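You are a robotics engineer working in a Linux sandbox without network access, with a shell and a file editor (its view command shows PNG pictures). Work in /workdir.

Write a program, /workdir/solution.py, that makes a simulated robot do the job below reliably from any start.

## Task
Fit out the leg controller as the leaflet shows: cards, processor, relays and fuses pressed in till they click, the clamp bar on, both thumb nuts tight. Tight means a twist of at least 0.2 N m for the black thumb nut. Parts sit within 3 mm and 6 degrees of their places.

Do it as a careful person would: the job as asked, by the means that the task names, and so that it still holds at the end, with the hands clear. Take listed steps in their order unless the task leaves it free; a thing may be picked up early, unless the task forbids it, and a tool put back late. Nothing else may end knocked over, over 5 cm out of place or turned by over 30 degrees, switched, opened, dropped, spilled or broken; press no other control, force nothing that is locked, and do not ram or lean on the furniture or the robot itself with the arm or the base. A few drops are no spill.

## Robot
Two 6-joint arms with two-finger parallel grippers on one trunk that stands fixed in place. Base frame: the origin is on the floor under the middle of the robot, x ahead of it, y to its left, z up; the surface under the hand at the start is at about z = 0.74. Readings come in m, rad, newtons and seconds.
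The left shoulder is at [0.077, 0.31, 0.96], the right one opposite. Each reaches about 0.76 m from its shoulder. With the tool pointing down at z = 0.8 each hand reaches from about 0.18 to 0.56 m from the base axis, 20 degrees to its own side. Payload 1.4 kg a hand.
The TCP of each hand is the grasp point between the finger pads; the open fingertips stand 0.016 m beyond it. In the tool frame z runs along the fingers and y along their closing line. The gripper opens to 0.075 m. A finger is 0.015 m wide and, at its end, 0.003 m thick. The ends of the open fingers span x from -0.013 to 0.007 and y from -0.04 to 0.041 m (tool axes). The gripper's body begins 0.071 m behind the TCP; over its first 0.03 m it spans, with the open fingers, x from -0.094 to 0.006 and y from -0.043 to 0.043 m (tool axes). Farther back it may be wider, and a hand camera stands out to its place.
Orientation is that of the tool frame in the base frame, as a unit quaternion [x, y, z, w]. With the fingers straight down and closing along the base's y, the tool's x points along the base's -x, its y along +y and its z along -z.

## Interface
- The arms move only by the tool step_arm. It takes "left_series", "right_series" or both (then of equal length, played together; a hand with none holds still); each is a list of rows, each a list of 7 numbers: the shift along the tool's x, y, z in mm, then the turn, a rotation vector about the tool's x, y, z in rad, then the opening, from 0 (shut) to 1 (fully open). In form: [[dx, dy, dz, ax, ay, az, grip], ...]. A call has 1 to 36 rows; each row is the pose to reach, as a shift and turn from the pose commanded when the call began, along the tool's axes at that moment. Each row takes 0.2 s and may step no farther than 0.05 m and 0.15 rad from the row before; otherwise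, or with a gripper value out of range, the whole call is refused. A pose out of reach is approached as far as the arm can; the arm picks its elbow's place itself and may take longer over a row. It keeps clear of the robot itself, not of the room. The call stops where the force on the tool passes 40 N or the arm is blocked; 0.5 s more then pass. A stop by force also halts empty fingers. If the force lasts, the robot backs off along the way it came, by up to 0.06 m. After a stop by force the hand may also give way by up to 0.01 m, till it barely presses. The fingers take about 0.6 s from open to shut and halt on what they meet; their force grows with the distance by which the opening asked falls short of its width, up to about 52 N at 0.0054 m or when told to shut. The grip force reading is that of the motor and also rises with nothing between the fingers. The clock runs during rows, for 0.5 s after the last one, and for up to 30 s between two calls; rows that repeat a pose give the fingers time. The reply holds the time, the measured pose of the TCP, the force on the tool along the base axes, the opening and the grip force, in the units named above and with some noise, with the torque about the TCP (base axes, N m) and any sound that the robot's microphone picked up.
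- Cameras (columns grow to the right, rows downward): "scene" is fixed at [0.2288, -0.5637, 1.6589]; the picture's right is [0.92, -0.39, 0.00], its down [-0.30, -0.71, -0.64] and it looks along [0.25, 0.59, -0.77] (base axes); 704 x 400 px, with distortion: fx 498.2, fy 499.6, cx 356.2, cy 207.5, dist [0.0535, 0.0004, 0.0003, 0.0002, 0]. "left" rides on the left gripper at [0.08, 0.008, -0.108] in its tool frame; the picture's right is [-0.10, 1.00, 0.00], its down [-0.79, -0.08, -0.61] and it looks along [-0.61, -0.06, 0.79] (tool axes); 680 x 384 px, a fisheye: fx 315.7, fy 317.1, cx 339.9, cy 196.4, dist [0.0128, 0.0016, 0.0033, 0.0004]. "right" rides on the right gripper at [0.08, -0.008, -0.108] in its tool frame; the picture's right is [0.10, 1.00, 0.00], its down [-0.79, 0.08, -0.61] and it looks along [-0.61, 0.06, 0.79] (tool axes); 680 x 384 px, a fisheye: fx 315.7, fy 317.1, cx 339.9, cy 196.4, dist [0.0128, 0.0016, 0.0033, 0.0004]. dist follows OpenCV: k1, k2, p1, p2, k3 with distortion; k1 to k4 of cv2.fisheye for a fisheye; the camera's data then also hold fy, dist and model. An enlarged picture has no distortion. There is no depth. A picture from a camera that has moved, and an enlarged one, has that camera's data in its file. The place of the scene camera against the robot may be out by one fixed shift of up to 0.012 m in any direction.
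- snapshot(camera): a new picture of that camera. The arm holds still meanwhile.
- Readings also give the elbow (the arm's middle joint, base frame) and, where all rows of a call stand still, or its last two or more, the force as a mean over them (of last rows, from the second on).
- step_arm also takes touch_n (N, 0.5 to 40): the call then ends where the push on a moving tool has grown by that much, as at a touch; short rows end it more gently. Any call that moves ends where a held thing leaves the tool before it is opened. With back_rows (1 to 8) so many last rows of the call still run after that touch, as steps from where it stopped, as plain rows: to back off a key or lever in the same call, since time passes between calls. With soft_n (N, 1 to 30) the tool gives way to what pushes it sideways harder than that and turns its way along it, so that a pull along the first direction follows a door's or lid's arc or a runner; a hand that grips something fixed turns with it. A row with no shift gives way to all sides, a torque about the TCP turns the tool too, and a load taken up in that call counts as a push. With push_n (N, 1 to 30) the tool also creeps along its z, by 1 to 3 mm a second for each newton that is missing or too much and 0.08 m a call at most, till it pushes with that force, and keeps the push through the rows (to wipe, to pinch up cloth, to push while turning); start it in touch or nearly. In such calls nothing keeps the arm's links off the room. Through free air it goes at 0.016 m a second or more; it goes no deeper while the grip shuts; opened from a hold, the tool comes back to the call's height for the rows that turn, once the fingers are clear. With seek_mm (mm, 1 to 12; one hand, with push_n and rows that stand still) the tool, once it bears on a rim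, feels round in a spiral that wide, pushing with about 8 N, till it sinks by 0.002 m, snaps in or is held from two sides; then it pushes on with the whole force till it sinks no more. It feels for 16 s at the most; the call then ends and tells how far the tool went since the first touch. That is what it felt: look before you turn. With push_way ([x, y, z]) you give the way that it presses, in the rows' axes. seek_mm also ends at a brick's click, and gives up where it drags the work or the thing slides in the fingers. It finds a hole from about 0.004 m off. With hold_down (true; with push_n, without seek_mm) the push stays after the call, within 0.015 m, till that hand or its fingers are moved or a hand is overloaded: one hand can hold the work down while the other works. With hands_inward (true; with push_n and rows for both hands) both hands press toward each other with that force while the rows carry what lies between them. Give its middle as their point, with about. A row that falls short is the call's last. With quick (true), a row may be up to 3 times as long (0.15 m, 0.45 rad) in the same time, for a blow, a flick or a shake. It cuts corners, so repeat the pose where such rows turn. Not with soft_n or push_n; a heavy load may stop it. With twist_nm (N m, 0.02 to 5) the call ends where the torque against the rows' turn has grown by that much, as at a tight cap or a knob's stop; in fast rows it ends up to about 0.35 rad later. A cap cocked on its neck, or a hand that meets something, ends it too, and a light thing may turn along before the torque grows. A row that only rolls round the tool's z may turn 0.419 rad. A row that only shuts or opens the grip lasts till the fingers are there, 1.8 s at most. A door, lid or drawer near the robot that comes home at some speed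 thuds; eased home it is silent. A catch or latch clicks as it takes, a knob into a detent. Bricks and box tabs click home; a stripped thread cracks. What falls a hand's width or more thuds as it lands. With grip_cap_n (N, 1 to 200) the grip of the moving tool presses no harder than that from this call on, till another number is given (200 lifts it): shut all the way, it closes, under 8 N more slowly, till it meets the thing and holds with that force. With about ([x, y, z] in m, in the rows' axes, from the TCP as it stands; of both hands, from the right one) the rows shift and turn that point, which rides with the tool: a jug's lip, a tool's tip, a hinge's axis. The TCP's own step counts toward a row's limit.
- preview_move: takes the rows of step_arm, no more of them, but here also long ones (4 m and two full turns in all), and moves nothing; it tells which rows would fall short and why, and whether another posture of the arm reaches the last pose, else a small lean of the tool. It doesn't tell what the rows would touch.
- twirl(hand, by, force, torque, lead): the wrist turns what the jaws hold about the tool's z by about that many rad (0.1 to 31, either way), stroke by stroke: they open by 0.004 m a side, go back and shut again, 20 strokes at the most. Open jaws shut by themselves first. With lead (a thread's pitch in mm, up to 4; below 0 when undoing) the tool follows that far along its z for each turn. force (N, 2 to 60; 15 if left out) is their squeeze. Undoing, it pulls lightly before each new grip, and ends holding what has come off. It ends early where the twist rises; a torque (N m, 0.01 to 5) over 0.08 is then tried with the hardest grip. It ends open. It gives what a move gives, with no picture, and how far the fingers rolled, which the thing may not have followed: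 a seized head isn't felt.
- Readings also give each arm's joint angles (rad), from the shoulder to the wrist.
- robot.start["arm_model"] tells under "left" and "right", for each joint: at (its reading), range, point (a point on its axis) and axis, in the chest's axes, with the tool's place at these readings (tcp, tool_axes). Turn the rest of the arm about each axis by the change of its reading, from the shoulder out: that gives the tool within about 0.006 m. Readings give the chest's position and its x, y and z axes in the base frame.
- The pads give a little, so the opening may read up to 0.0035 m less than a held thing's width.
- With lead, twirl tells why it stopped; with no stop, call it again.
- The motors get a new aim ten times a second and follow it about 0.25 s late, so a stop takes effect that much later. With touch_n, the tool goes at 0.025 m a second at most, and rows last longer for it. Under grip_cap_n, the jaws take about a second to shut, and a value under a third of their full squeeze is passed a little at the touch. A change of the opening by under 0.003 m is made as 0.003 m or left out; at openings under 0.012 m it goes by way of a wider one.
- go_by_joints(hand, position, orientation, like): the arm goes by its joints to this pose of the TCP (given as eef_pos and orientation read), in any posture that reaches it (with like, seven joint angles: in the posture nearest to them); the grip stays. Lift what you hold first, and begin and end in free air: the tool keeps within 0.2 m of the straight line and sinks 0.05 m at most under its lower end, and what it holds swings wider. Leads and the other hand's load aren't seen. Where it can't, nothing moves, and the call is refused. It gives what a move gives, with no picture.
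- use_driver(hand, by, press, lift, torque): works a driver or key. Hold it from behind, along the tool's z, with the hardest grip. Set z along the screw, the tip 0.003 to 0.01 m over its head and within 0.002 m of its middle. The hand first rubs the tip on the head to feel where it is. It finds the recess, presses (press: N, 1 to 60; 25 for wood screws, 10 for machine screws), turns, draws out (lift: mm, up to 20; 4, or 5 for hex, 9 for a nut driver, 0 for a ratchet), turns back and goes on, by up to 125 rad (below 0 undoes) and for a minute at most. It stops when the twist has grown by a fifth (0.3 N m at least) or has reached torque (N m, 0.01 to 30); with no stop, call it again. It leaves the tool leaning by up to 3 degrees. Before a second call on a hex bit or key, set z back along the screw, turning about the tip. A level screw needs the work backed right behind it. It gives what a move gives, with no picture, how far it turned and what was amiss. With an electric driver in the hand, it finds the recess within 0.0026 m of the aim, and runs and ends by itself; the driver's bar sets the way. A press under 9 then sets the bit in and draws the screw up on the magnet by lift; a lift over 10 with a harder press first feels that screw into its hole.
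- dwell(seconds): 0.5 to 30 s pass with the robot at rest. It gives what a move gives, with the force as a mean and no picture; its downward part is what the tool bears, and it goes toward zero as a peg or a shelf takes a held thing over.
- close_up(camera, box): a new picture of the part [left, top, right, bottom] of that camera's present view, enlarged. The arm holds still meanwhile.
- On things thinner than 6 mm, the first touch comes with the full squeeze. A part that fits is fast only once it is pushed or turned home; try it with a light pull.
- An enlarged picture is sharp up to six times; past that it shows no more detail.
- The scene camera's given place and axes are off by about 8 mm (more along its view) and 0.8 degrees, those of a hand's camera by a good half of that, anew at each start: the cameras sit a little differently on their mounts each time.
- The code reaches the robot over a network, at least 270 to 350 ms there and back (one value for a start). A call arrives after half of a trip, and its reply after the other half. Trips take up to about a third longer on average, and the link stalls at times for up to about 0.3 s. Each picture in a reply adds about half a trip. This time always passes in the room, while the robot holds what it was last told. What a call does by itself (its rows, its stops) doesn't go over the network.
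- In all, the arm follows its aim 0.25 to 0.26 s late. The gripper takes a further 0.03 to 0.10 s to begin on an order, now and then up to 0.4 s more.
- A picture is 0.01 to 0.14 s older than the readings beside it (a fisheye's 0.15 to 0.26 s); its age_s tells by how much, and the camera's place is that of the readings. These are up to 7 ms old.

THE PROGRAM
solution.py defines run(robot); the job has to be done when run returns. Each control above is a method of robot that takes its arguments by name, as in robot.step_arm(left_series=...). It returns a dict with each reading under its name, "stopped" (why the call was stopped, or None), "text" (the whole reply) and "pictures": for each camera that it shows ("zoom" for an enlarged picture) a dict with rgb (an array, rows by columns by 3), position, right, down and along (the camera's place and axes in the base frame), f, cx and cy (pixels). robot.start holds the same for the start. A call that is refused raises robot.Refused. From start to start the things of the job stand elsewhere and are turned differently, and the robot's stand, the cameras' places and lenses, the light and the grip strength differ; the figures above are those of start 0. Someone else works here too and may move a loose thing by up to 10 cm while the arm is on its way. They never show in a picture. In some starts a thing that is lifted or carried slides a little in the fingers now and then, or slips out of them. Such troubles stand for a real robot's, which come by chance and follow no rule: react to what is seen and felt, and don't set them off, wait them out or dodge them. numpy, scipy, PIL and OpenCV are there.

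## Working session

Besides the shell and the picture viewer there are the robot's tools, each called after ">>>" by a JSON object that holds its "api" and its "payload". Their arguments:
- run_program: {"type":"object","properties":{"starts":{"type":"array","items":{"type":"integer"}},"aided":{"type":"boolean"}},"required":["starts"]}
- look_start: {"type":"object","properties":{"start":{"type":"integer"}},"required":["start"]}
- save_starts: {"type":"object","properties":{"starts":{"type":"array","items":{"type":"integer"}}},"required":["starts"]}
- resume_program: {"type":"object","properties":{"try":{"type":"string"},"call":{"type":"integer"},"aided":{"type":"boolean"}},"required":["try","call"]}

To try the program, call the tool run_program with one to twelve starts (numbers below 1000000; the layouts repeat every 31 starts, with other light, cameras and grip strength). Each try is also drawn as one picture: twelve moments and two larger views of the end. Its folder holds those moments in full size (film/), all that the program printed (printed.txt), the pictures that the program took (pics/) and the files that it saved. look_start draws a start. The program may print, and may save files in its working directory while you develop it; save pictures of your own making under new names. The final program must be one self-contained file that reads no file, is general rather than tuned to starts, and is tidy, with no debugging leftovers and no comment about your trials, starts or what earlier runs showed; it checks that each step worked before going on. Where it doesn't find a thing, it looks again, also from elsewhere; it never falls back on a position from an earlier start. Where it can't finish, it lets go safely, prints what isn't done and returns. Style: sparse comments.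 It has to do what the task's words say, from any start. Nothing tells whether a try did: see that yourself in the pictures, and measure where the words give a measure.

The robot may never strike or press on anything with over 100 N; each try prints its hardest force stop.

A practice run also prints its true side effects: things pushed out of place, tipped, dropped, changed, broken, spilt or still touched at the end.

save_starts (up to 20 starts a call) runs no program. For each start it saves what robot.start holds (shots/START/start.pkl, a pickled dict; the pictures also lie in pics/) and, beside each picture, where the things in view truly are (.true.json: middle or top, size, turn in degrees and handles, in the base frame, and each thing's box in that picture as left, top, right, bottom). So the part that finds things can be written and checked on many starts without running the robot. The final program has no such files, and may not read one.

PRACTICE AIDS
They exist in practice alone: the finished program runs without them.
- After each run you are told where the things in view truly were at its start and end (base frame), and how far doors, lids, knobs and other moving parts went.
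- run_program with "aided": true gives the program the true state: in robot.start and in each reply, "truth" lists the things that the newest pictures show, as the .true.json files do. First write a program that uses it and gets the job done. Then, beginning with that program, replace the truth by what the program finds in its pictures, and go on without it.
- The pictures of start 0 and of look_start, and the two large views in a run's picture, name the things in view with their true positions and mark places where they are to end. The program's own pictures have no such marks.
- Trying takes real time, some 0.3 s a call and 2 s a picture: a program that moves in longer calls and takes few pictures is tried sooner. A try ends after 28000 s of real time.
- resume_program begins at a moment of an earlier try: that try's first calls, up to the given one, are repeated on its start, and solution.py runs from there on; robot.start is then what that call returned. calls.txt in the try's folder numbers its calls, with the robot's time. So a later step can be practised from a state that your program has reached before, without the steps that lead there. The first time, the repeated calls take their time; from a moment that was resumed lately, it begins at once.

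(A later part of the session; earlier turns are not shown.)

```bash
cd /workdir && cat src/40_arm.py
```

```text
# ---------------------------------------------------------------- the arms

HANDS = ('left', 'right')
SIDE = {'left': 1, 'right': -1}
DOWN = np.diag([-1.0, 1.0, -1.0])
FULL_GAP = 75.0
BASE_PLAY = 0.15 * DEG
JOINT_STIFFNESS = np.array([80, 80, 80, 10, 10, 10]) * 1000.0    # N mm / rad


class Trouble(Exception):
    """A step did not work as meant."""


class Awkward(Trouble):
    """A part cannot be fitted as it is held."""


class Lost(Trouble):
    """A part is no longer at `point`."""

    def __init__(self, text, point=None):
        super().__init__(text)
        self.point = point


def camera_pose(picture):
    u, _, v = np.linalg.svd(np.column_stack([picture['right'], picture['down'], picture['along']]))
    return pose(u @ v, np.array(picture['position']) * 1000)


def tool_pose(reply, hand):
    return pose(Rotation.from_quat(reply[hand + '_orientation']).as_matrix(),
                np.array(reply[hand + '_eef_pos']) * 1000)


class Estimate:
    """A Kalman filter over both arms' errors and the places of the things that lie flat on the table.

    Per arm: joint offsets, a shift of the whole arm, a shift of the tool, and the joints' passing play.
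    """
    OFFSET, SHIFT, TOOL, PLAY = slice(0, 6), slice(6, 9), slice(9, 12), slice(12, 18)
    PLAY_SD = np.array([0.1, 0.15, 0.25, 0.25, 0.15, 0.12]) * DEG
    BEND_SD = np.r_[np.array([0.05, 0.1, 0.1, 0.2, 0.15, 0.1]) * DEG, 1.0, 1.0, 1.2]
    MARKS = (CHASSIS, CARD_BOARD, FUSE_BOARD)

    def __init__(self):
        arm = np.r_[np.array([1, 1.2, 1.2, 3, 2, 4]) * DEG, 10, 10, 5, 1, 0.5, 1, self.PLAY_SD]
        self.x = np.zeros(45)
        self.P = np.diag(np.r_[arm, arm, np.ones(9)] ** 2)
        self.found = {}
        self.touched = False

    @staticmethod
    def of_arm(hand):
        return 18 * HANDS.index(hand) + np.arange(18)

    def of_mark(self, model):
        return 36 + 3 * self.MARKS.index(model) + np.arange(3)

    def place(self, model):
        turn, x, y = self.x[self.of_mark(model)]
        return pose(rot(EZ * turn), [x, y, TABLE])

    def add(self, model, T):
        i = self.of_mark(model)
        self.x[i] = yaw_of(T), T[0, 3], T[1, 3]
        self.fix(model)
        self.P[i, i] = (10 * DEG) ** 2, 40 ** 2, 40 ** 2
        self.found[model] = True

    def loosen(self, model, shift, turn):
        i = self.of_mark(model)
        self.P[i, i] += np.array([turn * DEG, shift, shift]) ** 2

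    def touch(self):
        """Work on the chassis may have shifted it."""
        self.touched = True
        self.loosen(CHASSIS, 0.5, 0.15)

    def slide(self, shift):
        self.touched = True
        self.x[self.of_mark(CHASSIS)[1:]] += shift
        self.loosen(CHASSIS, 5, 3)

    def fix(self, model):
        i = self.of_mark(model)
        self.P[i], self.P[:, i] = 0, 0

    def moved(self, hand, change):
        """After a move the joints' play is partly new, and the arm bends a little otherwise."""
        i = self.of_arm(hand)[:self.SHIFT.stop]
        self.P[i, i] += self.BEND_SD ** 2 * min(np.abs(change).max(), 1.0)
        i = self.of_arm(hand)[self.PLAY]
        keep = np.exp(-(np.abs(change) + 0.002) / 0.03)
        self.x[i] *= keep
        self.P[i] *= keep[:, None]
        self.P[:, i] *= keep
        self.P[i, i] += self.PLAY_SD ** 2 * (1 - keep ** 2)

    def jacobian(self, model, hand, q, at):
        """How a mark seems to turn about `at` and to shift, for each error, as that hand's camera sees it."""
        T, points, axes = fk(hand, q)
        J = np.zeros((6, len(self.x)))
        arm, (turn, x, y) = self.of_arm(hand), self.of_mark(model)
        J[:, arm[self.OFFSET]] = J[:, arm[self.PLAY]] = -np.vstack([axes.T, np.cross(axes, at - points).T])
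        J[3:, arm[self.SHIFT]], J[3:, arm[self.TOOL]] = -np.eye(3), -T[:3, :3]
        J[2, turn], J[3:, turn] = 1, np.cross(EZ, at - self.place(model)[:3, 3])
        J[3, x] = J[4, y] = 1
        return J

    def update(self, J, error, noise):
        S = J @ self.P @ J.T + noise
        K = self.P @ J.T @ np.linalg.inv(S)
        self.x += K @ error
        self.P -= K @ S @ K.T
        self.P = (self.P + self.P.T) / 2


class Arm:
    def __init__(self, robot, hand, estimate):
        self.robot, self.hand, self.estimate = robot, hand, estimate
        self.reading = self.aim = tool_pose(robot.start, hand)
        self.q = ik(hand, self.reading)[0]
        self.slack = 0.0
        self.mount = self.given_mount = inv(self.reading) @ camera_pose(robot.start['pictures'][hand])
        self.take(robot.start)
        self.opening = FULL_GAP
        self.heard = ''
        self.gain = np.ones(3)
        self.settled = self.adrift = False
        self.part = None

    def take(self, reply):
        self.gap = reply[self.hand + '_finger_gap'] * 1000
        self.angles = reply[self.hand + '_joint angles']
        self.force = np.array(reply.get(self.hand + '_mean force', reply[self.hand + '_contact_force']))
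        self.twist = reply[self.hand + '_wrist_torque'][2]
        self.note(tool_pose(reply, self.hand))

    def note(self, reading):
        q = ik(self.hand, reading)[0]
        self.slack = float(np.clip(self.slack - (q[0] - self.q[0]), -BASE_PLAY, BASE_PLAY))
        self.reading, self.q = reading, q

    def joint_error(self):
        x = self.estimate.x[self.estimate.of_arm(self.hand)]
        return x[Estimate.OFFSET] + x[Estimate.PLAY] + [self.slack, 0, 0, 0, 0, 0]

    def pose_at(self, q):
        """Where the tool truly is at these joint readings."""
        x = self.estimate.x[self.estimate.of_arm(self.hand)]
        T = fk(self.hand, q + self.joint_error())[0]
        return shifted(T, x[Estimate.SHIFT] + T[:3, :3] @ x[Estimate.TOOL])

    @property
    def pose(self):
        return self.pose_at(self.q)

    def joints(self, poses):
        """The joint readings that put the tool truly at these poses, and their margins."""
        x = self.estimate.x[self.estimate.of_arm(self.hand)]
        R, p = poses[:, :3, :3], poses[:, :3, 3]
        return ik_many(self.hand, R, p - x[Estimate.SHIFT] - R @ x[Estimate.TOOL], self.joint_error())

    def joints_at(self, T):
        q, margin = self.joints(T[None])
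        return q[0], float(margin[0])

    def command(self, T):
        return fk(self.hand, self.joints_at(T)[0])[0]

    def rows(self, aims):
        back = inv(self.aim)
        grip = float(np.clip(self.opening / FULL_GAP, 0, 1))
        return [[*map(float, np.r_[(back @ T)[:3, 3], rotvec((back @ T)[:3, :3])]), grip] for T in aims]

    def after(self, reply, aim):
        """Take in the reply to a move; gives why it was stopped, if it was."""
        before = self.q
        self.take(reply)
        self.heard += str(reply.get('heard') or '')
        stopped = reply['stopped'] or ('stopped short' if 'hand out of reach' in reply['text'] else None)
        self.aim = self.reading if stopped else aim
        if stopped:
            self.adrift = 'is now the measured one' not in stopped
        self.estimate.moved(self.hand, self.q - before)
        DEBUG and (stopped or reply.get('heard')) and print('      !', stopped, reply.get('heard'))
        return stopped

    def send(self, aims, **options):
        return self.after(self.robot.step_arm(**{self.hand + '_series': self.rows(aims)}, **options), aims[-1])

    def allows(self, aims):
        return 'fall short' not in self.robot.preview_move(**{self.hand + '_series': self.rows(aims)})['text']

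    def play(self, aims, **options):
        """Run through commanded poses, in as many calls as it takes."""
        for i in range(0, len(aims), 36):
            stopped = self.send(aims[i:i + 36], **options)
            if stopped:
                raise Trouble(f'the {self.hand} arm was {stopped}')

    def straight(self, goal, pace, start=None):
        start = self.aim if start is None else start
        turn = angle(goal[:3, :3], start[:3, :3])
        n = int(max(norm(goal[:3, 3] - start[:3, 3]) / pace, turn / min(0.12, pace / 60)))
        return [between(start, goal, (i + 1) / (n + 1)) for i in range(n + 1)]

    @property
    def empty(self):
        return self.gap < 2.5

    @property
    def lead(self):
        return self.aim[:3, 3] - self.reading[:3, 3]

    def glide(self, T, stride, pace, within=1.0, tries=2):
        """Go to the true pose T in strides, each of which makes up for sag and friction; False if held up."""
        start, last, free = self.pose, self.q, None
        n = int(norm(T[:3, 3] - start[:3, 3]) / stride) + 1
        for k in range(1, n + tries + 1):
            q = self.joints_at(between(start, T, min(k / n, 1)))[0]
            goal = fk(self.hand, ik(self.hand, self.aim)[0] + q - last + 0.75 * (last - self.q))[0]
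            self.play(self.straight(goal, pace if k < n else pace / 2) + [goal])
            last, free = q, self.lead if free is None else free
            DEBUG > 1 and print('        glide', k, n, (self.pose[:3, 3] - between(start, T, min(k / n, 1))[:3, 3]).round(1), self.lead.round(1))
            if norm(self.lead - free) > 10:
                return False
            if k >= n and norm(self.pose[:3, 3] - T[:3, 3]) < within:
                break
        return True

    def feel(self, force, width):
        """Bear down and feel round for a hole; the command, which creeps meanwhile, is then set anew."""
        self.send([self.aim] * 2, push_n=force, seek_mm=width, push_way=[float(c) for c in -self.aim[2, :3]])
        self.aim = self.reading
        self.anchor()

    def pressing(self, T, force, at):
        """The command with which the tool, held at T, pushes down on the point `at` with that force."""
        q, force = self.joints_at(T)[0], -force * EZ
        torques = jacobian(self.hand, q).T @ np.r_[force, np.cross(at - T[:3, 3], force)]
        return fk(self.hand, q + torques / JOINT_STIFFNESS)[0]

    def push(self, T, force, at):
        goal = self.pressing(T, force, at)
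        self.play(self.straight(goal, 6) + [goal] * 2)

    def thrust(self, T, force, at):
        """Press down hard and ease off again in one call: the arm bends too far to be left so."""
        start, goal = self.aim, self.pressing(T, force, at)
        pace = max(9, norm(goal[:3, 3] - start[:3, 3]) / 16)
        return not self.send(self.straight(goal, pace) + [goal] * 4 + self.straight(start, 25, goal))

    def tow(self, T, shift, force, at, lead=40):
        """Lead the tool on from the pose T against whatever drags at it, pushing down; gives how far it has gone."""
        ahead = gone = np.zeros(3)
        while norm(shift - gone) > 4 and norm(ahead - gone) < lead and norm(ahead) < norm(shift) + lead:
            self.push(shifted(T, ahead), force, at + ahead)
            gone = (self.pose[:3, 3] - T[:3, 3]) * [1, 1, 0]
            ahead = ahead + unit(shift - gone) * min(norm(shift - gone), 15)
            DEBUG and print('      gone', gone.round(1), self.force, fmt(inv(T) @ self.pose))
        self.relax()
        return gone

    def relax(self):
        self.play(self.straight(self.reading, 8) + [self.reading])

    def anchor(self):
        """Give the present aim as an absolute pose, where the robot may have changed the command by itself."""
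        position, orientation = self.aim[:3, 3] / 1000, Rotation.from_matrix(self.aim[:3, :3]).as_quat()
        try:
            reply = self.robot.go_by_joints(hand=self.hand, position=position.tolist(),
                                            orientation=orientation.tolist(), like=self.angles)
            self.adrift = False
            self.after(reply, self.aim)
        except self.robot.Refused:
            self.adrift = True
        DEBUG and print('      anchored', self.lead.round(1), round(angle(self.aim[:3, :3], self.reading[:3, :3]) / DEG, 1))

    def sweep(self, goals, hold=0):
        """Move joint by joint through the given joint readings, slowing down at the end."""
        if self.adrift:
            self.anchor()
        way = [ik(self.hand, self.aim)[0]]
        for goal in goals:
            way += list(np.linspace(way[-1], goal, int(np.abs(goal - way[-1]).max() / 0.008) + 2)[1:])
        aims, last, pace = [fk(self.hand, way[-1])[0]], way[-1], 0.12
        for q in way[-2:0:-1]:
            T = fk(self.hand, q)[0]
            elbow = abs(q[2] - last[2]) / np.interp(q[2], [0.6, 1.1], [0.03, 0.15])
            if max(norm(T[:3, 3] - aims[-1][:3, 3]) / 34, angle(T[:3, :3], aims[-1][:3, :3]) / 0.115, elbow) > pace:
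                aims.append(T)
                last, pace = q, min(1.0, pace * 1.8)
        self.play(aims[::-1] + aims[:1] * hold)
        if self.adrift or norm(self.lead) > 14:
            self.anchor()

    def grip(self, opening, cap=200):
        self.opening = min(opening, FULL_GAP)
        self.play([self.aim], grip_cap_n=cap)

    def screens(self):
        return [(gripper_model(round(self.gap * 2) / 2), inv(self.mount))]

    def look(self, point=None, radius=None):
        """An enlarged picture of what lies within `radius` of a point, or of all that the camera can give."""
        uv, half = np.array([340.0, 194.0]), 190
        if point is not None:
            v = apply(inv(self.pose @ self.mount), point)
            uv += 316 * math.atan2(math.hypot(v[0], v[1]), v[2]) * unit(v[:2])
            half = int(np.clip(316 * math.atan2(radius, norm(v)), 57, 190))
        u, v = np.clip(uv, half, [680 - half, 384 - half])
        reply = self.robot.close_up(camera=self.hand, box=[int(c) for c in (u - half, v - half, u + half, v + half)])
        self.heard += str(reply.get('heard') or '')
        picture = reply['pictures']['zoom']
        self.given = camera_pose(picture)
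        self.note(self.given @ inv(self.given_mount))
        view = View(picture, self.pose @ self.mount, self.gain, self.screens())
        view.arm, view.q = self, self.q
        if point is not None:
            view.distance = min(view.distance, norm(point - view.T[:3, 3]))
        return view

    def calibrate(self):
        """Find where the camera truly sits by looking at the open fingers."""
        self.opening = FULL_GAP
        self.play([self.aim] * 6)
        reading = self.reading
        view = self.look()
        self.given_mount = inv(reading) @ self.given
        self.note(reading)
        view.T, view.screens = self.mount, []
        fingers = gripper_model(round(self.gap, 1))
        fit = fit_pose(fingers, np.eye(4), [view], error=14, held=stiffness(0.5, 6), count=500)
        if fit.quality > 0.5:
            self.mount = inv(fit.T) @ self.mount
        return fit.quality > 0.5

    def correct(self, model, fit, view, pull=None):
        """Take a fit of a mark into the estimate; `pull` is the information that drew the fit to its known place."""
        known = self.estimate.place(model)
        centre = apply(known, model.centre)
        J = self.estimate.jacobian(model, self.hand, view.q + self.joint_error(), centre)
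        noise = np.linalg.inv(fit.info + stiffness(30, 300))
        off = np.r_[rotvec(fit.T[:3, :3] @ known[:3, :3].T), fit.centre - centre]
        if pull is not None:
            off += noise @ pull @ off
        floor = stiffness(0.03, 0.05) if model is CHASSIS else stiffness(0.3, 0.4)
        self.estimate.update(J, off, noise + np.linalg.inv(floor))
        view.T = self.pose_at(view.q) @ self.mount

    def locate(self, model, view, others=()):
        """Correct the estimate, and the view's pose, by a mark as the view shows it."""
        known = self.estimate.place(model)
        centre = apply(known, model.centre)
        J = self.estimate.jacobian(model, self.hand, view.q + self.joint_error(), centre)
        doubt = J @ self.estimate.P @ J.T
        error = 3 * math.sqrt(np.trace(doubt[3:, 3:]) / 2 + np.trace(doubt[:3, :3]) * 50 ** 2)
        held = np.linalg.inv(doubt * 4)
        fit = fit_pose(model, known, [view], others, np.clip(error, 2.5, 16), held=held, count=500)
        if model is CHASSIS and fit.quality < 0.45 and fit.seen > 100 and self.estimate.touched:
            starts = [shifted(known, [x, y, 0]) for x in (-14, -7, 0, 7, 14) for y in (-14, -7, 0, 7, 14)]
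            pushed = best_fit(model, starts, [view], others, 6, held=stiffness([0.4, 0.4, 3], [6, 6, 1.5]), count=400)
            DEBUG and print('      pushed?', round(fit.quality, 2), round(pushed.quality, 2), (pushed.centre - centre).round(1))
            slight = norm(pushed.centre - centre) < 10 and abs(pushed.centre[2] - centre[2]) < 3
            if pushed.quality > max(fit.quality + 0.1, 0.33 if slight else 0.42) and pushed.seen > 100:
                self.estimate.loosen(model, 12, 3)
                self.correct(model, pushed, view)
                return pushed
        if fit.quality > (0.28 if model is CHASSIS else 0.4) and fit.seen > 50:
            self.correct(model, fit, view, held)
        return fit
```

```bash
cd /workdir && cat src/50_world.py
```

```text
# ---------------------------------------------------------------- what lies where

BENCH = (290, -660), (810, 680)
MARK_COLOURS = {CHASSIS: ('pcb', PCB_TOP), CARD_BOARD: ('mat', 11), FUSE_BOARD: ('mat', 11)}
LOOKALIKES = {'green': ('green',), 'red': ('red', 'orange'), 'orange': ('orange', 'red', 'brass'),
              'yellow': ('yellow', 'brass'), 'dark': MATERIALS}
WHITE = 200.0
VIEW_PLAY = 0.7


class Part:
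    def __init__(self, kind, fit, score):
        self.kind, self.model, self.T = kind, kind.model, fit.T
        self.score, self.support = score, fit.quality * fit.seen
        self.arm = self.held = self.width = self.seat = None
        self.doubt, self.tried = 1.0, []

    @property
    def pose(self):
        if self.arm:
            return self.arm.pose @ self.held
        return self.T

    @property
    def centre(self):
        return apply(self.pose, self.model.centre)


class World:
    def __init__(self):
        self.estimate = Estimate()
        self.parts = []
        self.fixtures = []

    @property
    def chassis(self):
        return self.estimate.place(CHASSIS)

    def over_chassis(self, point):
        return bool(np.all(np.abs(apply(inv(self.chassis), point)[:2]) < [120, 75]))

    def loose(self, kind=None):
        return [p for p in self.parts if p.arm is None and p.seat is None and kind in (None, p.kind)]

    def missing(self, kind):
        return len(kind.seats) - sum(p.kind is kind for p in self.parts)

    def marks(self):
        return [(model, self.estimate.place(model)) for model in self.estimate.found]

    def things(self, without=(), near=None, reach=70):
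        """(model, pose) of all things but those named, or of those near a point."""
        out = [(model, T) for model, T in self.marks() + self.fixtures if model not in without]
        out += [(p.model, p.pose if p.seat is None else self.chassis @ p.seat) for p in self.parts if p not in without]
        return [(m, T) for m, T in out if near is None or norm(apply(T, m.centre) - near) < m.radius + reach]

    def find_mark(self, model, view):
        """Search one view for the chassis or a board that is not known yet."""
        colour, height = MARK_COLOURS[model]
        ground = Ground(view, *BENCH, TABLE + height, 4.0)
        for other, T in self.marks():
            ground.open *= 1 - ground.cover(other, T, 8)
        if ground.mask(colour).sum() * 16 < 9000:
            return False
        starts = flat_guesses(model, colour, [ground], TABLE, 4)
        if not starts:
            return False
        held = stiffness(4, 20) if model is CHASSIS else stiffness([0.5, 0.5, 4], [12, 12, 2])
        starts = [shifted(T, d) for T in starts for d in ([0, 0, 0], [9, 0, 0], [-9, 0, 0], [0, 9, 0], [0, -9, 0])]
        fit = best_fit(model, starts, [view], error=12, held=held, count=400)
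        if fit.quality < 0.45 or fit.seen < 120 or overlap(model, fit.T, colour, view)[0] < 0.55:
            return False
        if model is not CHASSIS:
            twin = FUSE_BOARD if model is CARD_BOARD else CARD_BOARD
            if fit_pose(twin, fit.T, [view], error=2, held=held, count=400).quality > fit.quality - 0.08:
                return False
        self.estimate.add(model, fit.T)
        view.arm.correct(model, fit, view)
        view.arm.settled = True
        return True

    def find_leaflet(self, views):
        grounds = [Ground(view, *BENCH, TABLE, 6.0) for view in views]
        for ground in grounds:
            for model, T in self.marks():
                ground.open *= 1 - ground.cover(model, T, 8)
        fits = [fit_pose(LEAFLET, T, views, self.marks(), 30, stiffness([1, 1, 8], [25, 25, 2]), play=2)
                for T in flat_guesses(LEAFLET_FOOT, 'white', grounds, TABLE, 3)]
        fits = sorted((fit for fit in fits if fit.quality > 0.4), key=lambda fit: -fit.quality * fit.seen)
        self.fixtures = [(LEAFLET, fit.T) for fit in fits[:1]]

    def take_bearings(self, view):
        """Correct the estimate by the marks in a new view."""
        arm = view.arm
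        if not arm.settled:
            if CHASSIS in self.estimate.found:
                self.recover(CHASSIS, view)
            else:
                self.find_mark(CHASSIS, view)
            if not arm.settled:
                return
            self.white_balance(view)
        for model, T in self.marks():
            if view.inside(view.project(apply(T, model.wire(12.0)))[0]).mean() > 0.15:
                arm.locate(model, view, self.things([model], apply(T, model.centre), 140))

    def review(self, views):
        """Put earlier views right by what is known now."""
        for view in views:
            self.estimate.moved(view.arm.hand, np.ones(6))
            view.T = view.arm.pose_at(view.q) @ view.arm.mount
            self.take_bearings(view)
            self.estimate.moved(view.arm.hand, np.ones(6))

    def recover(self, model, view):
        """Find a known mark again where the arm's or the mark's place is far out."""
        colour, height = MARK_COLOURS[model]
        known = self.estimate.place(model)
        ground = Ground(view, known[:2, 3] - 260, known[:2, 3] + 260, TABLE + height, 4.0)
        starts = [T for T in flat_guesses(model, colour, [ground], TABLE, 4) if angle(T[:3, :3], known[:3, :3]) < 1]
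        starts = [shifted(T, d) for T in starts + [known]
                  for d in ([0, 0, 0], [9, 0, 0], [-9, 0, 0], [0, 9, 0], [0, -9, 0])]
        fit = best_fit(model, starts, [view], self.things([model]), error=12, held=stiffness(4, 20), count=400)
        if fit.quality < 0.45 or fit.seen < 100:
            return False
        view.arm.correct(model, fit, view)
        view.arm.settled = True
        return True

    def white_balance(self, view):
        spots = np.array([(x + a, y + b, z) for x, y, z in CARD_SEATS for a in (-4, 4) for b in range(-20, 21, 4)])
        uv = view.project(apply(self.chassis, spots))[0]
        uv = uv[view.inside(uv, 2) & (view.cast(self.marks(), uv)[1] == MAT['white'])]
        if len(uv) > 15:
            white = np.median(view.sample(uv[None])[0], axis=0) / view.gain
            view.arm.gain = np.clip(WHITE / white, 0.75, 1.8)
            view.balance(view.arm.gain)

    def score(self, kind, fit, others):
        """How well a fitted pose agrees with the pictures' edges and colours, and with resting on something."""
        shares, areas = np.array([overlap(kind.model, fit.T, kind.colours[0], v, others) for v in fit.views]).T
        return fit.quality * float(shares @ areas / (areas.sum() + 20)) * self.rests(kind, fit.T, others)

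    def rests(self, kind, T, others):
        if T[2, 3] > TABLE + 110 or any(p.arm and norm(p.centre - T[:3, 3]) < 60 for p in self.parts):
            return 1.0
        pts = kind.model.wire(3.0)
        world = apply(T, pts)
        gaps = np.min([world[:, 2] - TABLE] + [m.distance(apply(inv(S), world)) for m, S in others], axis=0)
        sunk = -min(gaps[pts[:, 2] >= 0].min(), (world[:, 2] - TABLE).min())
        return float(step(sunk, 9, 2.5) * step(gaps.min(), 12, 3)) * 0.7 + 0.3

    def best_views(self, point, views, others, count=3):
        """Up to `count` views that show a point large, unhidden and from different sides."""
        rated = []
        ring = np.array([[0, 0, 8], [12, 0, 6], [-12, 0, 6], [0, 12, 6], [0, -12, 6]])
        for view in views:
            uv, depth = view.project(point + ring)
            shown = view.inside(uv, 3) & (view.cast(others, uv)[0] > depth - 15)
            if shown.mean() > 0.5:
                rated.append((shown.mean() ** 2 * view.f / depth[0], unit(view.T[:3, 3] - point), view))
        out = []
        while rated and len(out) < count:
            _, way, view = rated.pop(int(np.argmax([r[0] for r in rated])))
            out.append(view)
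            rated = [(worth * (0.5 + 0.5 * step(norm(w - way), 0.05, 0.4)), w, v) for worth, w, v in rated]
        return out

    def recognise(self, kind, point, views, others, starts=()):
        """The part of that kind near the point, as it fits best; its doubt is how near another way of lying comes."""
        starts = list(starts)
        for view in views[:2]:
            starts += guesses(kind.model, kind.colours, view, point, others, reach=kind.model.radius / 3, keep=7)
        found = self.candidates(kind, starts, views, others)
        if found[0].score > 0.12:
            starts = kind.tumbled(kind.laid_flat(found[0].T))
            if np.abs(found[0].T[2, :3]).max() < math.cos(12 * DEG):
                starts += kind.tumbled(found[0].T)
            found += self.candidates(kind, starts, views, others)
        best = max(found, key=lambda part: part.score)
        best.doubt = max([0] + [p.score / (best.score + 1e-6) for p in found if kind.turn(p.T, best.T) > 25 * DEG])
        return best

    def candidates(self, kind, starts, views, others):
        rough = [fit_pose(kind.model, T, views, others, 5, stiffness(15, 6), 90, finest=1, play=VIEW_PLAY)
                 for T in starts]
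        kept = []
        for fit in sorted(rough, key=lambda fit: -self.score(kind, fit, others)):
            if len(kept) < 4 and all(kind.turn(fit.T, k.T) > 6 * DEG or norm(fit.centre - k.centre) > 2 for k in kept):
                kept.append(fit)
        return sorted((self.refine(kind, fit.T, fit.views, others) for fit in kept), key=lambda part: -part.score)

    def refine(self, kind, T, views, others, error=2.0):
        fit = fit_pose(kind.model, T, views, others, error, stiffness(10, 4), 160, play=VIEW_PLAY)
        return Part(kind, fit, self.score(kind, fit, others))

    def find_at(self, views, places):
        """Look for missing parts in places where they stand upright."""
        for kind, board, place in places:
            if self.missing(kind) and board in self.estimate.found:
                T = self.estimate.place(board) @ pose(None, place)
                centre = apply(T, kind.model.centre)
                others = self.things(near=centre)
                shown = self.best_views(centre, views, others)
                if shown and all(norm(p.centre - centre) > 10 for p in self.parts):
                    part = self.refine(kind, T, shown, others, 3)
                    DEBUG and part.score > 0.1 and print('   holder', kind.name, centre.round(), round(part.score, 2))
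                    if part.score > 0.27:
                        self.parts.append(part)

    def unexplained(self, ground, colour):
        covered = np.zeros(ground.open.shape, np.uint8)
        for model, T in self.things():
            if model is CHASSIS or model not in MARK_COLOURS:
                covered |= ground.cover(model, T, 2, LOOKALIKES.get(colour, ()) if model is CHASSIS else None)
        return ground.open * (1 - covered)

    def lift(self, point, colour, views):
        """Slide a point along the best view's ray to where the other views have that colour, too."""
        eye = views[0].T[:3, 3]
        floor = TABLE + (PCB_TOP if self.over_chassis(point) else 0)
        heights = floor + np.arange(4, 42, 2.0)
        along = eye + (point - eye) * ((heights - eye[2]) / (point[2] - eye[2]))[:, None]
        cloud = along[:, None] + np.array(list(itertools.product((-9, -3, 3, 9), (-9, -3, 3, 9), (0,))))
        agree = sum(v.mask(colour, v.project(cloud)[0], v.level_for(point, 3)).mean(1) for v in views)
        weight = np.exp(12 * (agree - agree.max()) - 0.5 * ((heights - floor - 18) / 12) ** 2)
        return weight @ along / weight.sum()

    def refresh(self, views, but=()):
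        """Put the loose parts that the views show right, and forget those that are gone."""
        for part in self.loose():
            others = self.things([part], part.centre)
            shown = self.best_views(part.centre, views, others)
            if part not in but and part.kind is not BARS and len(shown) > 1:
                found = self.refine(part.kind, part.T, shown, others, 4)
                if found.score < 0.2:
                    self.parts.remove(part)
                elif found.score > part.score - 0.1:
                    part.T, part.score = found.T, found.score

    def find_bar(self, views, grounds):
        for start in flat_guesses(BAR, 'orange', grounds, TABLE + 15, 1):
            centre = apply(start, BAR.centre)
            others = self.things(near=centre, reach=130)
            shown = [self.best_views(apply(start, [x, 0, 8]), views, others, 2) for x in (-90, 0, 90)]
            shown = list(dict.fromkeys(v for some in shown for v in some))
            starts = [shifted(start, start[:3, :3] @ [x, 0, z]) for x in (-12, 0, 12) for z in (-12, 4)]
            fit = best_fit(BAR, starts, shown, others, error=9, held=stiffness([3, 3, 5], 12), play=VIEW_PLAY)
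            score = self.score(BARS, fit, others) if shown else 0
            if score > 0.25:
                self.parts.append(Part(BARS, fit, score))

    def find_parts(self, views, low, high):
        """Add the parts that show in the views, between two corners, and are not known yet."""
        grounds = [Ground(view, low, high, TABLE + 18, 2.0) for view in views]
        if self.missing(BARS):
            self.find_bar(views, grounds)
        self.find_at(views, HOLDERS)
        kinds = [k for k in KINDS if k is not BARS]
        for colour in dict.fromkeys(k.colours[0] for k in kinds):
            masks, spent = None, np.ones(grounds[0].open.shape, np.float32)
            for _ in range(9):
                wanted = [k for k in kinds if k.colours[0] == colour and self.missing(k)]
                if not wanted:
                    break
                masks = masks or [g.mask(colour) for g in grounds]
                opens = [self.unexplained(g, colour) for g in grounds]
                evidence = cv2.GaussianBlur(sum(m * o for m, o in zip(masks, opens)), (0, 0), 3)
                evidence *= spent / (cv2.GaussianBlur(sum(g.open for g in grounds), (0, 0), 3) + 0.3)
                at = np.unravel_index(evidence.argmax(), evidence.shape)
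                if evidence[at] < 0.12:
                    break
                point = grounds[0].point(at)
                others = self.things(near=point)
                shown = self.best_views(point, views, others)
                cv2.circle(spent, (int(at[1]), int(at[0])), 7, 0, -1)
                if shown:
                    point = self.lift(point, colour, shown)
                    found = [self.recognise(k, point, shown, others) for k in wanted]
                    part = max(found, key=lambda p: p.score)
                    DEBUG and print('   cand', colour, point.round(), round(float(evidence[at]), 2), len(shown), [round(float(p.score), 2) for p in found])
                    if part.score > 0.25:
                        self.parts.append(part)
        if self.estimate.touched:
            self.find_at(views, [(kind, CHASSIS, seat[:3, 3] + share * kind.travel * EZ)
                                 for kind in KINDS for seat in kind.seats for share in (0.05, 0.55)])
```

```bash
cd /workdir && cat src/45_space.py src/27_kinds.py src/35_search.py && sed -n 1,163p src/10_geom.py | grep -n "^def \|^[A-Z_]* = " 
```

```text
# ---------------------------------------------------------------- room to move

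def hand_points():
    """Points on the fingers' ends and on the rest of the hand; the last column is the finger (-1, 1) or 0."""
    zs, swept, thick = np.array(FINGER[::-1]).T
    ends, rest = [], []
    for z in (16, 13, 10, 6, 2, -3, -9, -15, -22, -30, -38, -46, -56):
        edge, out = np.interp(z, zs, swept), np.interp(z, zs, thick)
        across = np.linspace(edge, FINGER_EDGE, int((FINGER_EDGE - edge) / (4 if z > 0 else 8 if z > -25 else 14)) + 2)
        (ends if z > -25 else rest).extend((x, s * y, z, s) for x in across for y in (0, out) for s in (-1, 1))
    rest += [(x, y, z, 0) for x in np.linspace(-94, 6, 8) for y in np.linspace(-48, 48, 8) for z in (-66, -80)
             if z == -66 or x in (-94, 6) or abs(y) == 48]
    rest += [(-44 + 32 * math.cos(a), 32 * math.sin(a), z, 0) for a in np.arange(8) * math.pi / 4
             for z in range(-95, -215, -22)]
    rest += [(x, y, z, 0) for x in (64, 80, 98) for y in (-22, 0, 22) for z in (-92, -112, -132)]
    rest += [(x, y, -130, 0) for x in (0, 16, 32, 48) for y in (-14, 14)]
    return np.array(ends), np.array(rest)


FINGER_POINTS, BODY_POINTS = hand_points()
HAND_POINTS = np.vstack([FINGER_POINTS[::3], BODY_POINTS])
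TIP_POINTS = FINGER_POINTS[FINGER_POINTS[:, 2] == TIP_Z]
FOREARM_ROOM = 175.0


def hand_at(poses, gaps, points):
    sideways = np.reshape(gaps, (-1, 1, 1)) / 2 * points[None, :, 3:] * poses[:, None, :3, 1]
    return spread(poses, points[:, :3]) + sideways


def swept_edge(z):
    return np.minimum(0.92 * z - 20.2, 1.85 * z + 13.5)


def hand_distance(pts, gap, spare=0.0):
    """How far points in the tool's frame are from the fingers, which may open by `spare` a side, and from the rest."""
    x, y, z = pts[..., 0], np.abs(pts[..., 1]), pts[..., 2]
    most = functools.partial(functools.reduce, np.maximum)
    out = y - gap / 2
    thick = np.minimum(np.maximum(5.55 - 0.183 * z, 3.5 - 0.41 * z), 22.8)
    finger = most([z - TIP_Z, x - FINGER_EDGE, 0.73 * (swept_edge(z) - x), pad_relief(z) - out,
                   0.95 * (out - thick - spare), -56 - z])
    palm = most([np.abs(x + 44) - 50, y - np.maximum(48, gap / 2 + 23), np.abs(z + 67) - 13])
    wrist = most([np.hypot(x + 44, y) - 32, np.abs(z + 150) - 70])
    camera = most([np.abs(x - 80) - 18, y - 22, np.abs(z + 113) - 21])
    stalk = most([np.abs(x - 21) - 41, y - 14, np.abs(z + 130) - 16])
    return finger, functools.reduce(np.minimum, [palm, wrist, camera, stalk])


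def hands_apart(A, gap_a, B, gaps_b, spare=4.0):
    """The play between a hand at A and each of the hands at B; their bodies count as larger than they are."""
    gaps_b = np.broadcast_to(gaps_b, len(B))
    play = np.full(len(B), -1.0)
    i = np.arange(len(B))
    to_a = np.float32(inv(A) @ B)
    for points, margin in ((BODY_POINTS[::5], 7), (FINGER_POINTS, 0), (BODY_POINTS, 7)):
        found = np.full(len(i), np.inf)
        for poses, gap, other in ((to_a[i], gaps_b[i], gap_a), (np.linalg.inv(to_a[i]), gap_a, gaps_b[i, None])):
            outer = np.abs(points[:, 1]) > 0
            wide = np.float32(points + np.outer(outer * points[:, 3] * spare, [0, 1, 0, 0]))
            finger, body = hand_distance(hand_at(poses, np.float32(gap), wide), np.float32(other), spare)
            found = np.minimum(found, np.minimum(finger - margin / 2, body - 7).min(1, initial=np.inf))
        play[i] = np.where(play[i] < 0, found, np.minimum(play[i], found))
        i = i[found > 0]
    return play


def arm_links(hand, qs):
    """Points along the forearm and the wrist, for each set of joint angles."""
    base, shoulder, elbow, wrist = qs.T[:4, :, None]
    radial = np.cos(base) * EX + np.sin(base) * EY
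    pts = [ARM_BASE[hand] + SHOULDER * radial]
    for length, a, n in ((UPPER, shoulder, 1), (FORE, shoulder + elbow - ELBOW_BEND, 5),
                         (WRIST, shoulder + elbow + wrist, 2)):
        pts += list(np.linspace(pts[-1], pts[-1] + length * (radial * np.sin(a) + EZ * np.cos(a)), n + 1)[1:])
    return np.stack(pts[1:], 1)


def nearness(a, b):
    return np.linalg.norm(a[:, :, None] - b[:, None], axis=3).min((1, 2))


def arms_apart(links, hands, other_links, other_hands):
    """The play between two forearms, and between each of them and the other's hand; all are given as points."""
    plays = [nearness(links, other_links) - FOREARM_ROOM]
    for arm, hand in ((links, other_hands), (other_links, hands)):
        plays += [nearness(arm[:, :6], hand) - 100, nearness(arm[:, 6:], hand) - 50]
    return np.min(plays, axis=0)


class Heights:
    """For every spot of the table, the top of whatever lies within each of several distances."""
    CORNER, SIZE = np.array([150, -780]), np.array([750, 1560])
    RADII = np.array([0, 1, 2, 3, 5, 8, 14])

    def __init__(self, things):
        top = np.full(self.SIZE, TABLE, np.float32)
        for model, T in things:
            wire = apply(T, model.wire(1.0))
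            (x0, y0), (x1, y1) = np.floor(wire[:, :2].min(0)), np.ceil(wire[:, :2].max(0))
            spots = np.stack(np.meshgrid(np.arange(x0, x1), np.arange(y0, y1), [TABLE]), -1).reshape(-1, 3)
            eye = np.array([(x0 + x1) / 2, (y0 + y1) / 2, TABLE + 20000])
            depth = model.cast(apply(inv(T), eye), (spots - eye) @ T[:3, :3] / 20000)[0]
            spots[:, 2] = np.maximum(eye[2] - depth, TABLE)
            pts = np.vstack([wire, spots])
            np.maximum.at(top.reshape(-1), self.cells(pts), np.float32(pts[:, 2]))
        self.tops = [top.reshape(-1)]
        for r in range(1, self.RADII[-1] + 1):
            top = cv2.dilate(top, cv2.getStructuringElement(cv2.MORPH_CROSS if r % 2 else cv2.MORPH_RECT, (3, 3)))
            if r in self.RADII:
                self.tops.append(top.reshape(-1))

    def cells(self, pts):
        ij = np.clip((pts[..., :2] - self.CORNER + 0.5).astype(np.int32), 0, self.SIZE - 1)
        return ij[..., 0] * self.SIZE[1] + ij[..., 1]

    def above(self, pts, within=0):
        """How high each point is over all that lies within that distance of it."""
        return pts[..., 2] - self.tops[int(np.searchsorted(self.RADII, within))][self.cells(pts)]

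    def sideways(self, pts):
        """For each set of points, how far it could shift sideways without touching; -1 if it touches already."""
        cells, z = self.cells(pts), pts[..., 2]
        free = sum((top[cells] < z).all(-1) for top in self.tops[:5])
        return np.r_[-1, self.RADII][free]

    def room(self, poses, gaps):
        """The sideways play of the fingers at each tool pose; -1 where they would touch."""
        gaps = np.broadcast_to(gaps, len(poses))
        play = np.full(len(poses), -1)
        i = np.flatnonzero(self.above(hand_at(poses, gaps, TIP_POINTS)).min(1) > 0.4)
        play[i] = self.sideways(hand_at(poses[i], gaps[i], FINGER_POINTS))
        return play

    def crowding(self, poses, gaps):
        """What it costs that the rest of the hand comes near things at each tool pose; inf where it is too near."""
        pts = hand_at(poses, gaps, BODY_POINTS)
        near, far = BODY_POINTS[:, 2] > -60, BODY_POINTS[:, 2] < -85
        free = np.minimum((self.above(pts, 8) + 5 * near - 6 * far).min(1), self.above(pts[:, far], 14).min(1) - 4)
        return np.where(free > 8, 2.5 * np.maximum(1 - (free - 8) / 22, 0) ** 2, np.inf)

    def settled(self, model, T):
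        """The pose T raised or lowered till the model rests on what is under it."""
        wire = model.wire(2.0)
        pts = apply(T, wire)
        afloat = self.above(pts).min()
        beside = [self.above(pts[wire[:, 2] >= 0] + d) for d in 3 * np.array([EX, -EX, EY, -EY])]
        sunk = -min(np.max(beside, axis=0).min(), pts[:, 2].min() - TABLE)
        return shifted(T, EZ * (sunk if 0 < sunk < 6 else -afloat if 0 < afloat < 8 else 0))

    def in_sight(self, eyes, target):
        steps = np.linspace(14, 110, 17)[:, None]
        return (self.above(target + unit(eyes - target)[:, None] * steps) > 0).all(1)


def vantage(arm, heights, target, distance, seen_from=(), raised=17 * DEG):
    """Joint readings from which the hand's camera sees the target well, and not as the earlier views did."""
    grid = np.array([(0.0, 0.0)] + [(t * DEG, a * 22.5 * DEG) for t in (14, 27, 40, 52) for a in range(16)])
    tilt, azimuth = grid.T
    back = np.c_[np.sin(tilt) * np.cos(azimuth), np.sin(tilt) * np.sin(azimuth), np.cos(tilt)]
    aside = frame([0, -math.sin(raised), math.cos(raised)], EY).T
    rolls = np.array([rot(EZ * a * 15 * DEG) @ aside for a in range(24)])
    R = (np.array([frame(-b, np.array([0.31, 0.95, 0])) for b in back])[:, None] @ rolls).reshape(-1, 3, 3)
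    back, tilt = np.repeat(back, 24, axis=0), np.repeat(tilt, 24)
    for far in distance * np.array([1, 1.3, 1.7, 2.2]):
        eyes = target + far * back
        poses = poses_of(R, eyes) @ inv(arm.mount)
        q, margin = arm.joints(poses)
        i = np.flatnonzero((margin > 0.08) & (poses[:, 0, 3] > 230) & (poses[:, 2, 2] < -0.3))
        i = i[heights.above(hand_at(poses[i], FULL_GAP, HAND_POINTS), 14).min(1) > 25]
        if len(i):
            cost = 0.25 * np.abs(q[i] - arm.q).sum(1) + 2 * tilt[i] ** 2 + 0.2 * np.abs(q[i, 4:]).sum(1)
            cost += 3 * ~heights.in_sight(eyes[i], target) + 3 * np.maximum(0.25 - margin[i], 0)
            for eye in seen_from:
                cost += 6 * np.maximum(0.65 - np.arccos(np.clip(back[i] @ unit(eye - target), -1, 1)), 0)
            return q[i[cost.argmin()]], cost.min() + 4 * (far / distance - 1)
    return None, np.inf
CONTACT_HEIGHT = 5.4    # how high a part stands when it meets its contacts


class Kind:
    """A sort of part: its looks, its seats on the chassis, and the pairs of faces that it can be held by.

    A pair of faces is (axis, the box between them as three ranges, what it costs to use it).
    `travel` is how far the part sinks from where it first touches its seat;
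    `fussiness` is the cost per mm of holding it off its middle meanwhile; `crown` is where to press it.
    """

    def __init__(self, name, model, colours, seats, travel, faces, crown=None, turns=1, fussiness=0.1):
        self.name, self.model, self.colours, self.travel, self.faces = name, model, colours, travel, faces
        self.seats = [pose(None, seat) for seat in seats]
        self.symmetries = np.array([pose(rot(EZ * 2 * math.pi * k / turns)) for k in range(turns)])
        self.round, self.fussiness, self.crown = turns > 4, fussiness, crown
        self.body = (model.low[0] + model.high[0]) / 2
        self.mouth = (travel + CONTACT_HEIGHT) / 2
        self.widths = [float(np.ptp(ranges[axis])) for axis, ranges, _ in faces]

    def nearest(self, T, like):
        """Of the poses that look the same as T, the one that is turned most like another."""
        if self.round:
            return pose(frame(T[:3, 2], like[:3, 1]), T[:3, 3])
        return min(T @ self.symmetries, key=lambda S: angle(S[:3, :3], like[:3, :3]))

    def turn(self, A, B):
        return angle(self.nearest(A, B)[:3, :3], B[:3, :3])

    def tumbled(self, T):
        """The other ways that the body can lie in the same place."""
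        out = []
        for R in Rotation.create_group('O').as_matrix():
            S = T @ pose(R, self.body - R @ self.body)
            if all(self.turn(S, other) > 0.5 for other in out):
                out.append(S)
        return out

    def skew(self, held):
        """The turn that lays the faces flat on the pads, for a pose in the tool's frame."""
        face = held[:3, np.abs(held[1, :3]).argmax()]
        return np.cross(face, EY) * np.sign(face[1]) * (not self.round)

    def squared(self, held, within=0.0):
        """That pose, turned till its skew is no more than a degree, or than `within`."""
        skew = self.skew(held)
        return turned(held, skew * max(1 - max(within, DEG) / (norm(skew) + 1e-9), 0), apply(held, self.model.centre))

    def laid_flat(self, T):
        up = T[:3, np.abs(T[2, :3]).argmax()]
        return turned(T, np.cross(up, EZ) * np.sign(up[2]), apply(T, self.body))


CARDS = Kind('motor card', CARD, ['purple', 'gold'], CARD_SEATS, 7.55,
             [(0, [(-1.2, 9), (-15, 15), (13, 36)], 0), (1, [(-0.8, 0.8), (-22, 22), (0, 38)], 0.3),
              (1, [(1, 9), (-15.1, 15.1), (13, 36)], 0.2), (2, [(-0.8, 0.8), (-2, 19), (-7.5, 38)], 4)], (2, 0, 38))
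PROCESSORS = Kind('processor', PROCESSOR, ['red', 'black'], [PROCESSOR_SEAT], 7.0,
                  [(0, [(-9, 9), (-9, 17), (4, 16)], 0), (1, [(-9, 9), (-9, 17), (4, 16)], 0),
                   (0, [(-14, 14), (-27, 27), (2.5, 4)], 0.4), (1, [(-14, 14), (-27, 27), (2.5, 4)], 0.8)], (0, 0, 16))
RELAYS = Kind('relay', RELAY, ['blue'], RELAY_SEATS, 10.0,
              [(0, [(-11, 11), (-14, 14), (0, 25)], 0), (1, [(-11, 11), (-14, 14), (0, 25)], 0),
               (2, [(-6.5, 6.5), (-11, 11), (-10, 25)], 4)], (0, 0, 25), turns=2)
FUSE_KINDS = [Kind(colour + ' fuse', FUSES[colour], [colour], [seat], 10.8,
                   [(0, [(-4.3, 4.3), (-14.4, 14.4), (0, 21)], 0), (1, [(-4.2, 4.2), (-14.4, 14.4), (0, 21)], 0),
                    (2, [(-0.4, 0.4), (-12, 12), (-10.8, 21)], 4)], (0, 0, 21), turns=2)
              for colour, seat in zip(FUSE_COLOURS, FUSE_SEATS)][::-1]
BARS = Kind('clamp bar', BAR, ['orange'], [(0, 42, POST_TOP)], STUD_TOP - POST_TOP,
            [(1, [(-90, 90), (-10, 10), (0, 8)], 0), (2, [(-90, 90), (-10, 10), (0, 8)], 1)], turns=2, fussiness=0)
NUTS = Kind('thumb nut', NUT, ['dark', 'gold'], [(*post, POST_TOP + BAR_HEIGHT) for post in POSTS],
            STUD_TOP - POST_TOP - BAR_HEIGHT,
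            [(1, [(-0.5, 0.5), (-12.7, 12.7), (5, 15)], 0), (2, [(-6, 6), (-6, 6), (0, 15)], 1)], turns=24)
HOLDERS = ([(CARDS, CARD_BOARD, (x, -58.1, 20.1)) for x in (-84, -28, 28, 84)] +
           [(PROCESSORS, FUSE_BOARD, (-72, 25, 19.3))] + [(RELAYS, FUSE_BOARD, (x, 24.9, 22)) for x in (5, 77)] +
           [(kind, FUSE_BOARD, (x, -62.1, 23.2)) for kind in FUSE_KINDS for x in (-84, -28, 28, 84)])
KINDS = [CARDS, PROCESSORS, RELAYS, *FUSE_KINDS, BARS, NUTS]
# ---------------------------------------------------------------- recognising a part

GRID, CELL, STAND_OFF = 36, 2.1, 260.0
_templates = {}


def templates(model, colours):
    """The model's colour masks, and rings round them, as seen from all sides."""
    if model not in _templates:
        g = (np.arange(GRID) - (GRID - 1) / 2) * model.radius / 32 * CELL / STAND_OFF
        rays = np.c_[np.tile(g, GRID), np.repeat(g, GRID), np.ones(GRID * GRID)]
        frames, masks, rings, middles = [], [], [], []
        for i in range(260):
            z, a = 1 - (2 * i + 1) / 260, i * 2.399963
            R = frame([math.sqrt(1 - z * z) * math.cos(a), math.sqrt(1 - z * z) * math.sin(a), z],
                      np.array([0.31, 0.95, 0.02]))
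            solid = model.cast(model.centre - STAND_OFF * R[:, 2], rays @ R.T)[1]
            seen = np.where(solid < 0, NOTHING, model.material[solid]).reshape(GRID, GRID)
            layers = [np.float32(seen == MAT[c]) for c in colours]
            whole = cv2.dilate(np.float32(seen != NOTHING), np.ones((7, 7), np.uint8))
            frames.append(R)
            masks.append([cv2.GaussianBlur(m, (3, 3), 0.6).ravel() for m in layers])
            rings.append(cv2.GaussianBlur(whole - layers[0], (3, 3), 0.6).ravel())
            middles.append(layers[0].sum())
        _templates[model] = np.array(frames), np.array(masks), np.array(rings), np.array(middles)
    return _templates[model]


def guesses(model, colours, view, point, others=(), reach=6.0, keep=10):
    """Rough poses near `point` whose coloured areas best match the picture."""
    frames, masks, rings, areas = templates(model, colours)
    cell = model.radius / 32 * CELL
    eye = view.T[:3, 3]
    R = frame(point - eye, view.T[:3, 1])
    size = int(GRID * 1.42 + 2 * reach / cell) + 2
    g = (np.arange(2 * size) - (2 * size - 1) / 2) * cell / 2
    spots = point + g[None, :, None] * R[:, 0] + g[:, None, None] * R[:, 1]
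    uv = view.project(spots)[0]
    level = view.level_for(point, cell / 2)
    open_ = view.inside(uv)
    layers = [cv2.resize(view.mask(c, uv, level) * open_, (size, size), interpolation=cv2.INTER_AREA) for c in colours]
    depth = view.cast(others, uv[::2, ::2].reshape(-1, 2))[0].reshape(size, size)
    hidden = (depth < view.project(point)[1] - 4) | ~open_[::2, ::2]
    stack = np.dstack(layers + [np.maximum(layers[0], np.float32(1 - 0.7 * hidden))])
    steps = np.arange(-round(reach / 3), round(reach / 3) + 1) * 3.0
    placings = [(a, x, y) for a in np.arange(24) * 15 * DEG for x in steps for y in steps
                if math.hypot(x, y) <= reach + 1]
    patches = []
    for a, x, y in placings:
        A = np.array([[math.cos(a), -math.sin(a)], [math.sin(a), math.cos(a)]])
        at = (size - 1) / 2 + np.array([x, y]) / cell - A @ np.full(2, (GRID - 1) / 2)
        patches.append(cv2.warpAffine(stack, np.c_[A, at], (GRID, GRID),
                                      flags=cv2.INTER_LINEAR | cv2.WARP_INVERSE_MAP))
    patches = np.ascontiguousarray(np.array(patches).reshape(len(placings), GRID * GRID, -1).transpose(2, 1, 0))
    hit = masks[:, 0] @ patches[0]
    total = masks[:, 0] @ patches[-1] + rings @ patches[0] + 0.05 * areas.max()
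    for k in range(1, len(colours)):
        hit += 0.5 * masks[:, k] @ patches[k]
        total += 0.5 * masks[:, k] @ patches[-1]
    score = hit / total
    out = []
    for flat in np.argsort(-score, axis=None)[:1500]:
        i, j = divmod(flat, len(placings))
        a, x, y = placings[j]
        centre = point + x * R[:, 0] + y * R[:, 1]
        Q = R @ rot(EZ * a) @ frames[i].T
        if all(angle(Q, T[:3, :3]) > 28 * DEG or norm(apply(T, model.centre) - centre) > 10 for T in out):
            out.append(pose(Q, centre - Q @ model.centre))
            if len(out) == keep:
                break
    return out


def overlap(model, T, colour, view, others=()):
    """How well the model's coloured area covers that colour in the picture, and that area in mm^2."""
    centre = apply(T, model.centre)
    uv, depth = view.project(centre)
    half = (model.radius + 2) * view.f / depth
    g = np.linspace(-half, half, 40)
    spots = uv + np.stack(np.meshgrid(g, g), -1)
    fits = view.mask(colour, spots)
    far, material, thing, solid = view.cast([(model, T)] + list(others), spots.reshape(-1, 2))
    sheen = view.glancing(model, T, spots.reshape(-1, 2), far, np.where((thing == 0) & GLOSSY[material], solid, -1))
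    fits = np.maximum(fits, 0.6 * sheen.reshape(40, 40))
    material, thing, open_ = material.reshape(40, 40), thing.reshape(40, 40), view.inside(spots)
    mine = (thing == 0) & (material == MAT[colour]) & open_
    ring = cv2.dilate(np.uint8(thing == 0), np.ones((7, 7), np.uint8)) > 0
    ring &= open_ & ~mine & ((thing <= 0) | (material != MAT[colour]))
    area = mine.sum() * (2 * (model.radius + 2) / 39) ** 2
    return float(fits[mine].sum() / (mine.sum() + fits[ring].sum() + 1)), area


class Ground:
    """A view laid out on a level plane."""

    def __init__(self, view, low, high, height, pitch):
        self.view, self.low, self.height, self.pitch = view, np.array(low, float), height, pitch
        axes = [np.arange(a, b, pitch) for a, b in zip(low, high)]
        spots = np.stack(np.meshgrid(*axes, [height], indexing='ij'), -1)[:, :, 0]
        self.uv, depth = view.project(spots)
        self.level = view.level_for(np.append(view.T[:2, 3], TABLE), pitch)
        self.open = np.float32(view.inside(self.uv) & (depth < 650))
        for model, T in view.screens:
            self.open *= 1 - self.cover(model, view.T @ T, 3)

    def point(self, index):
        return np.append(self.low + self.pitch * np.array(index), self.height)

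    def cover(self, model, T, margin, materials=None):
        """Where the model's solids, or those of certain materials, stand before the plane."""
        eye, out = self.view.T[:3, 3], np.zeros(self.open.shape, np.uint8)
        for solid in model.solids:
            if materials is None or MATERIALS[solid.material] in materials:
                rays = apply(T, solid.verts) - eye
                rays[:, 2] = np.minimum(rays[:, 2], -0.1 * np.linalg.norm(rays, axis=1))
                at = (eye + rays * (self.height - eye[2]) / rays[:, 2:])[:, :2] - self.low
                cv2.fillConvexPoly(out, cv2.convexHull(np.int32(at[:, ::-1] / self.pitch * 8)), 1, shift=3)
        return cv2.dilate(out, np.ones((3, 3), np.uint8), iterations=max(1, round(margin / self.pitch)))

    def mask(self, colour):
        return self.view.mask(colour, self.uv, self.level) * self.open


def flat_guesses(model, colour, grounds, base, keep):
    """Rough poses of a large thing that lies flat at the height `base`, by where its colour shows."""
    pitch = grounds[0].pitch
    evidence = np.float32(sum(g.mask(colour) - 0.35 * g.open for g in grounds) / (sum(g.open for g in grounds) + 0.1))
    half = int(model.radius / pitch) + 5
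    g = np.arange(-half, half + 1) * pitch
    spots = np.stack(np.meshgrid(g, g, [0.0], indexing='ij'), -1).reshape(-1, 3)
    solid = model.cast(EZ * 5000, (spots - EZ * 5000) / 5000)[1].reshape(len(g), -1)
    own = (solid >= 0) & (model.material[solid] == MAT[colour])
    shape = np.float32(2 * own - cv2.dilate(np.uint8(solid >= 0), np.ones((7, 7), np.uint8)))
    found = []
    for a in range(0, 360, 6):
        turn = cv2.getRotationMatrix2D((half, half), a, 1)
        score = cv2.filter2D(evidence, -1, cv2.warpAffine(shape, turn, shape.shape), borderType=cv2.BORDER_CONSTANT)
        at = np.unravel_index(score.argmax(), score.shape)
        found.append((score[at] / own.sum(), pose(rot(EZ * a * DEG), np.append(grounds[0].point(at)[:2], base))))
    out = []
    for score, T in sorted(found, key=lambda f: -f[0]):
        if score > 0.12 and all(angle(T[:3, :3], S[:3, :3]) > 20 * DEG for S in out):
            out.append(T)
    return out[:keep]
16:DEBUG = False
17:DEG = math.pi / 180
21:def unit(v):
26:def norm(v):
30:def rot(w):
34:def rotvec(R):
38:def angle(Ra, Rb):
42:def pose(R=None, p=(0, 0, 0)):
50:def inv(T):
54:def apply(T, pts):
58:def spread(poses, pts):
63:def poses_of(R, p):
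69:def backed(T, d):
74:def shifted(T, d):
78:def slid(T, shifts):
82:def turned(T, w, about):
87:def between(A, B, s):
92:def yaw_of(T):
96:def frame(z, y):
104:ARM_BASE = {'left': np.array([60., 300., 960.]), 'right': np.array([60., -300., 960.])}
106:TCP_IN_WRIST = np.array([44.0, 0.0, 166.3])
107:Q_LOW = np.array([-2.4, -1.536, 0.035, -1.536, -1.536, -2.059])
108:Q_HIGH = np.array([2.4, 2.059, 2.75, 1.536, 1.536, 2.059])
111:def ik_many(hand, R, p, offset=0.0):
134:def ik(hand, T):
139:def fk(hand, q):
161:def jacobian(hand, q):
```

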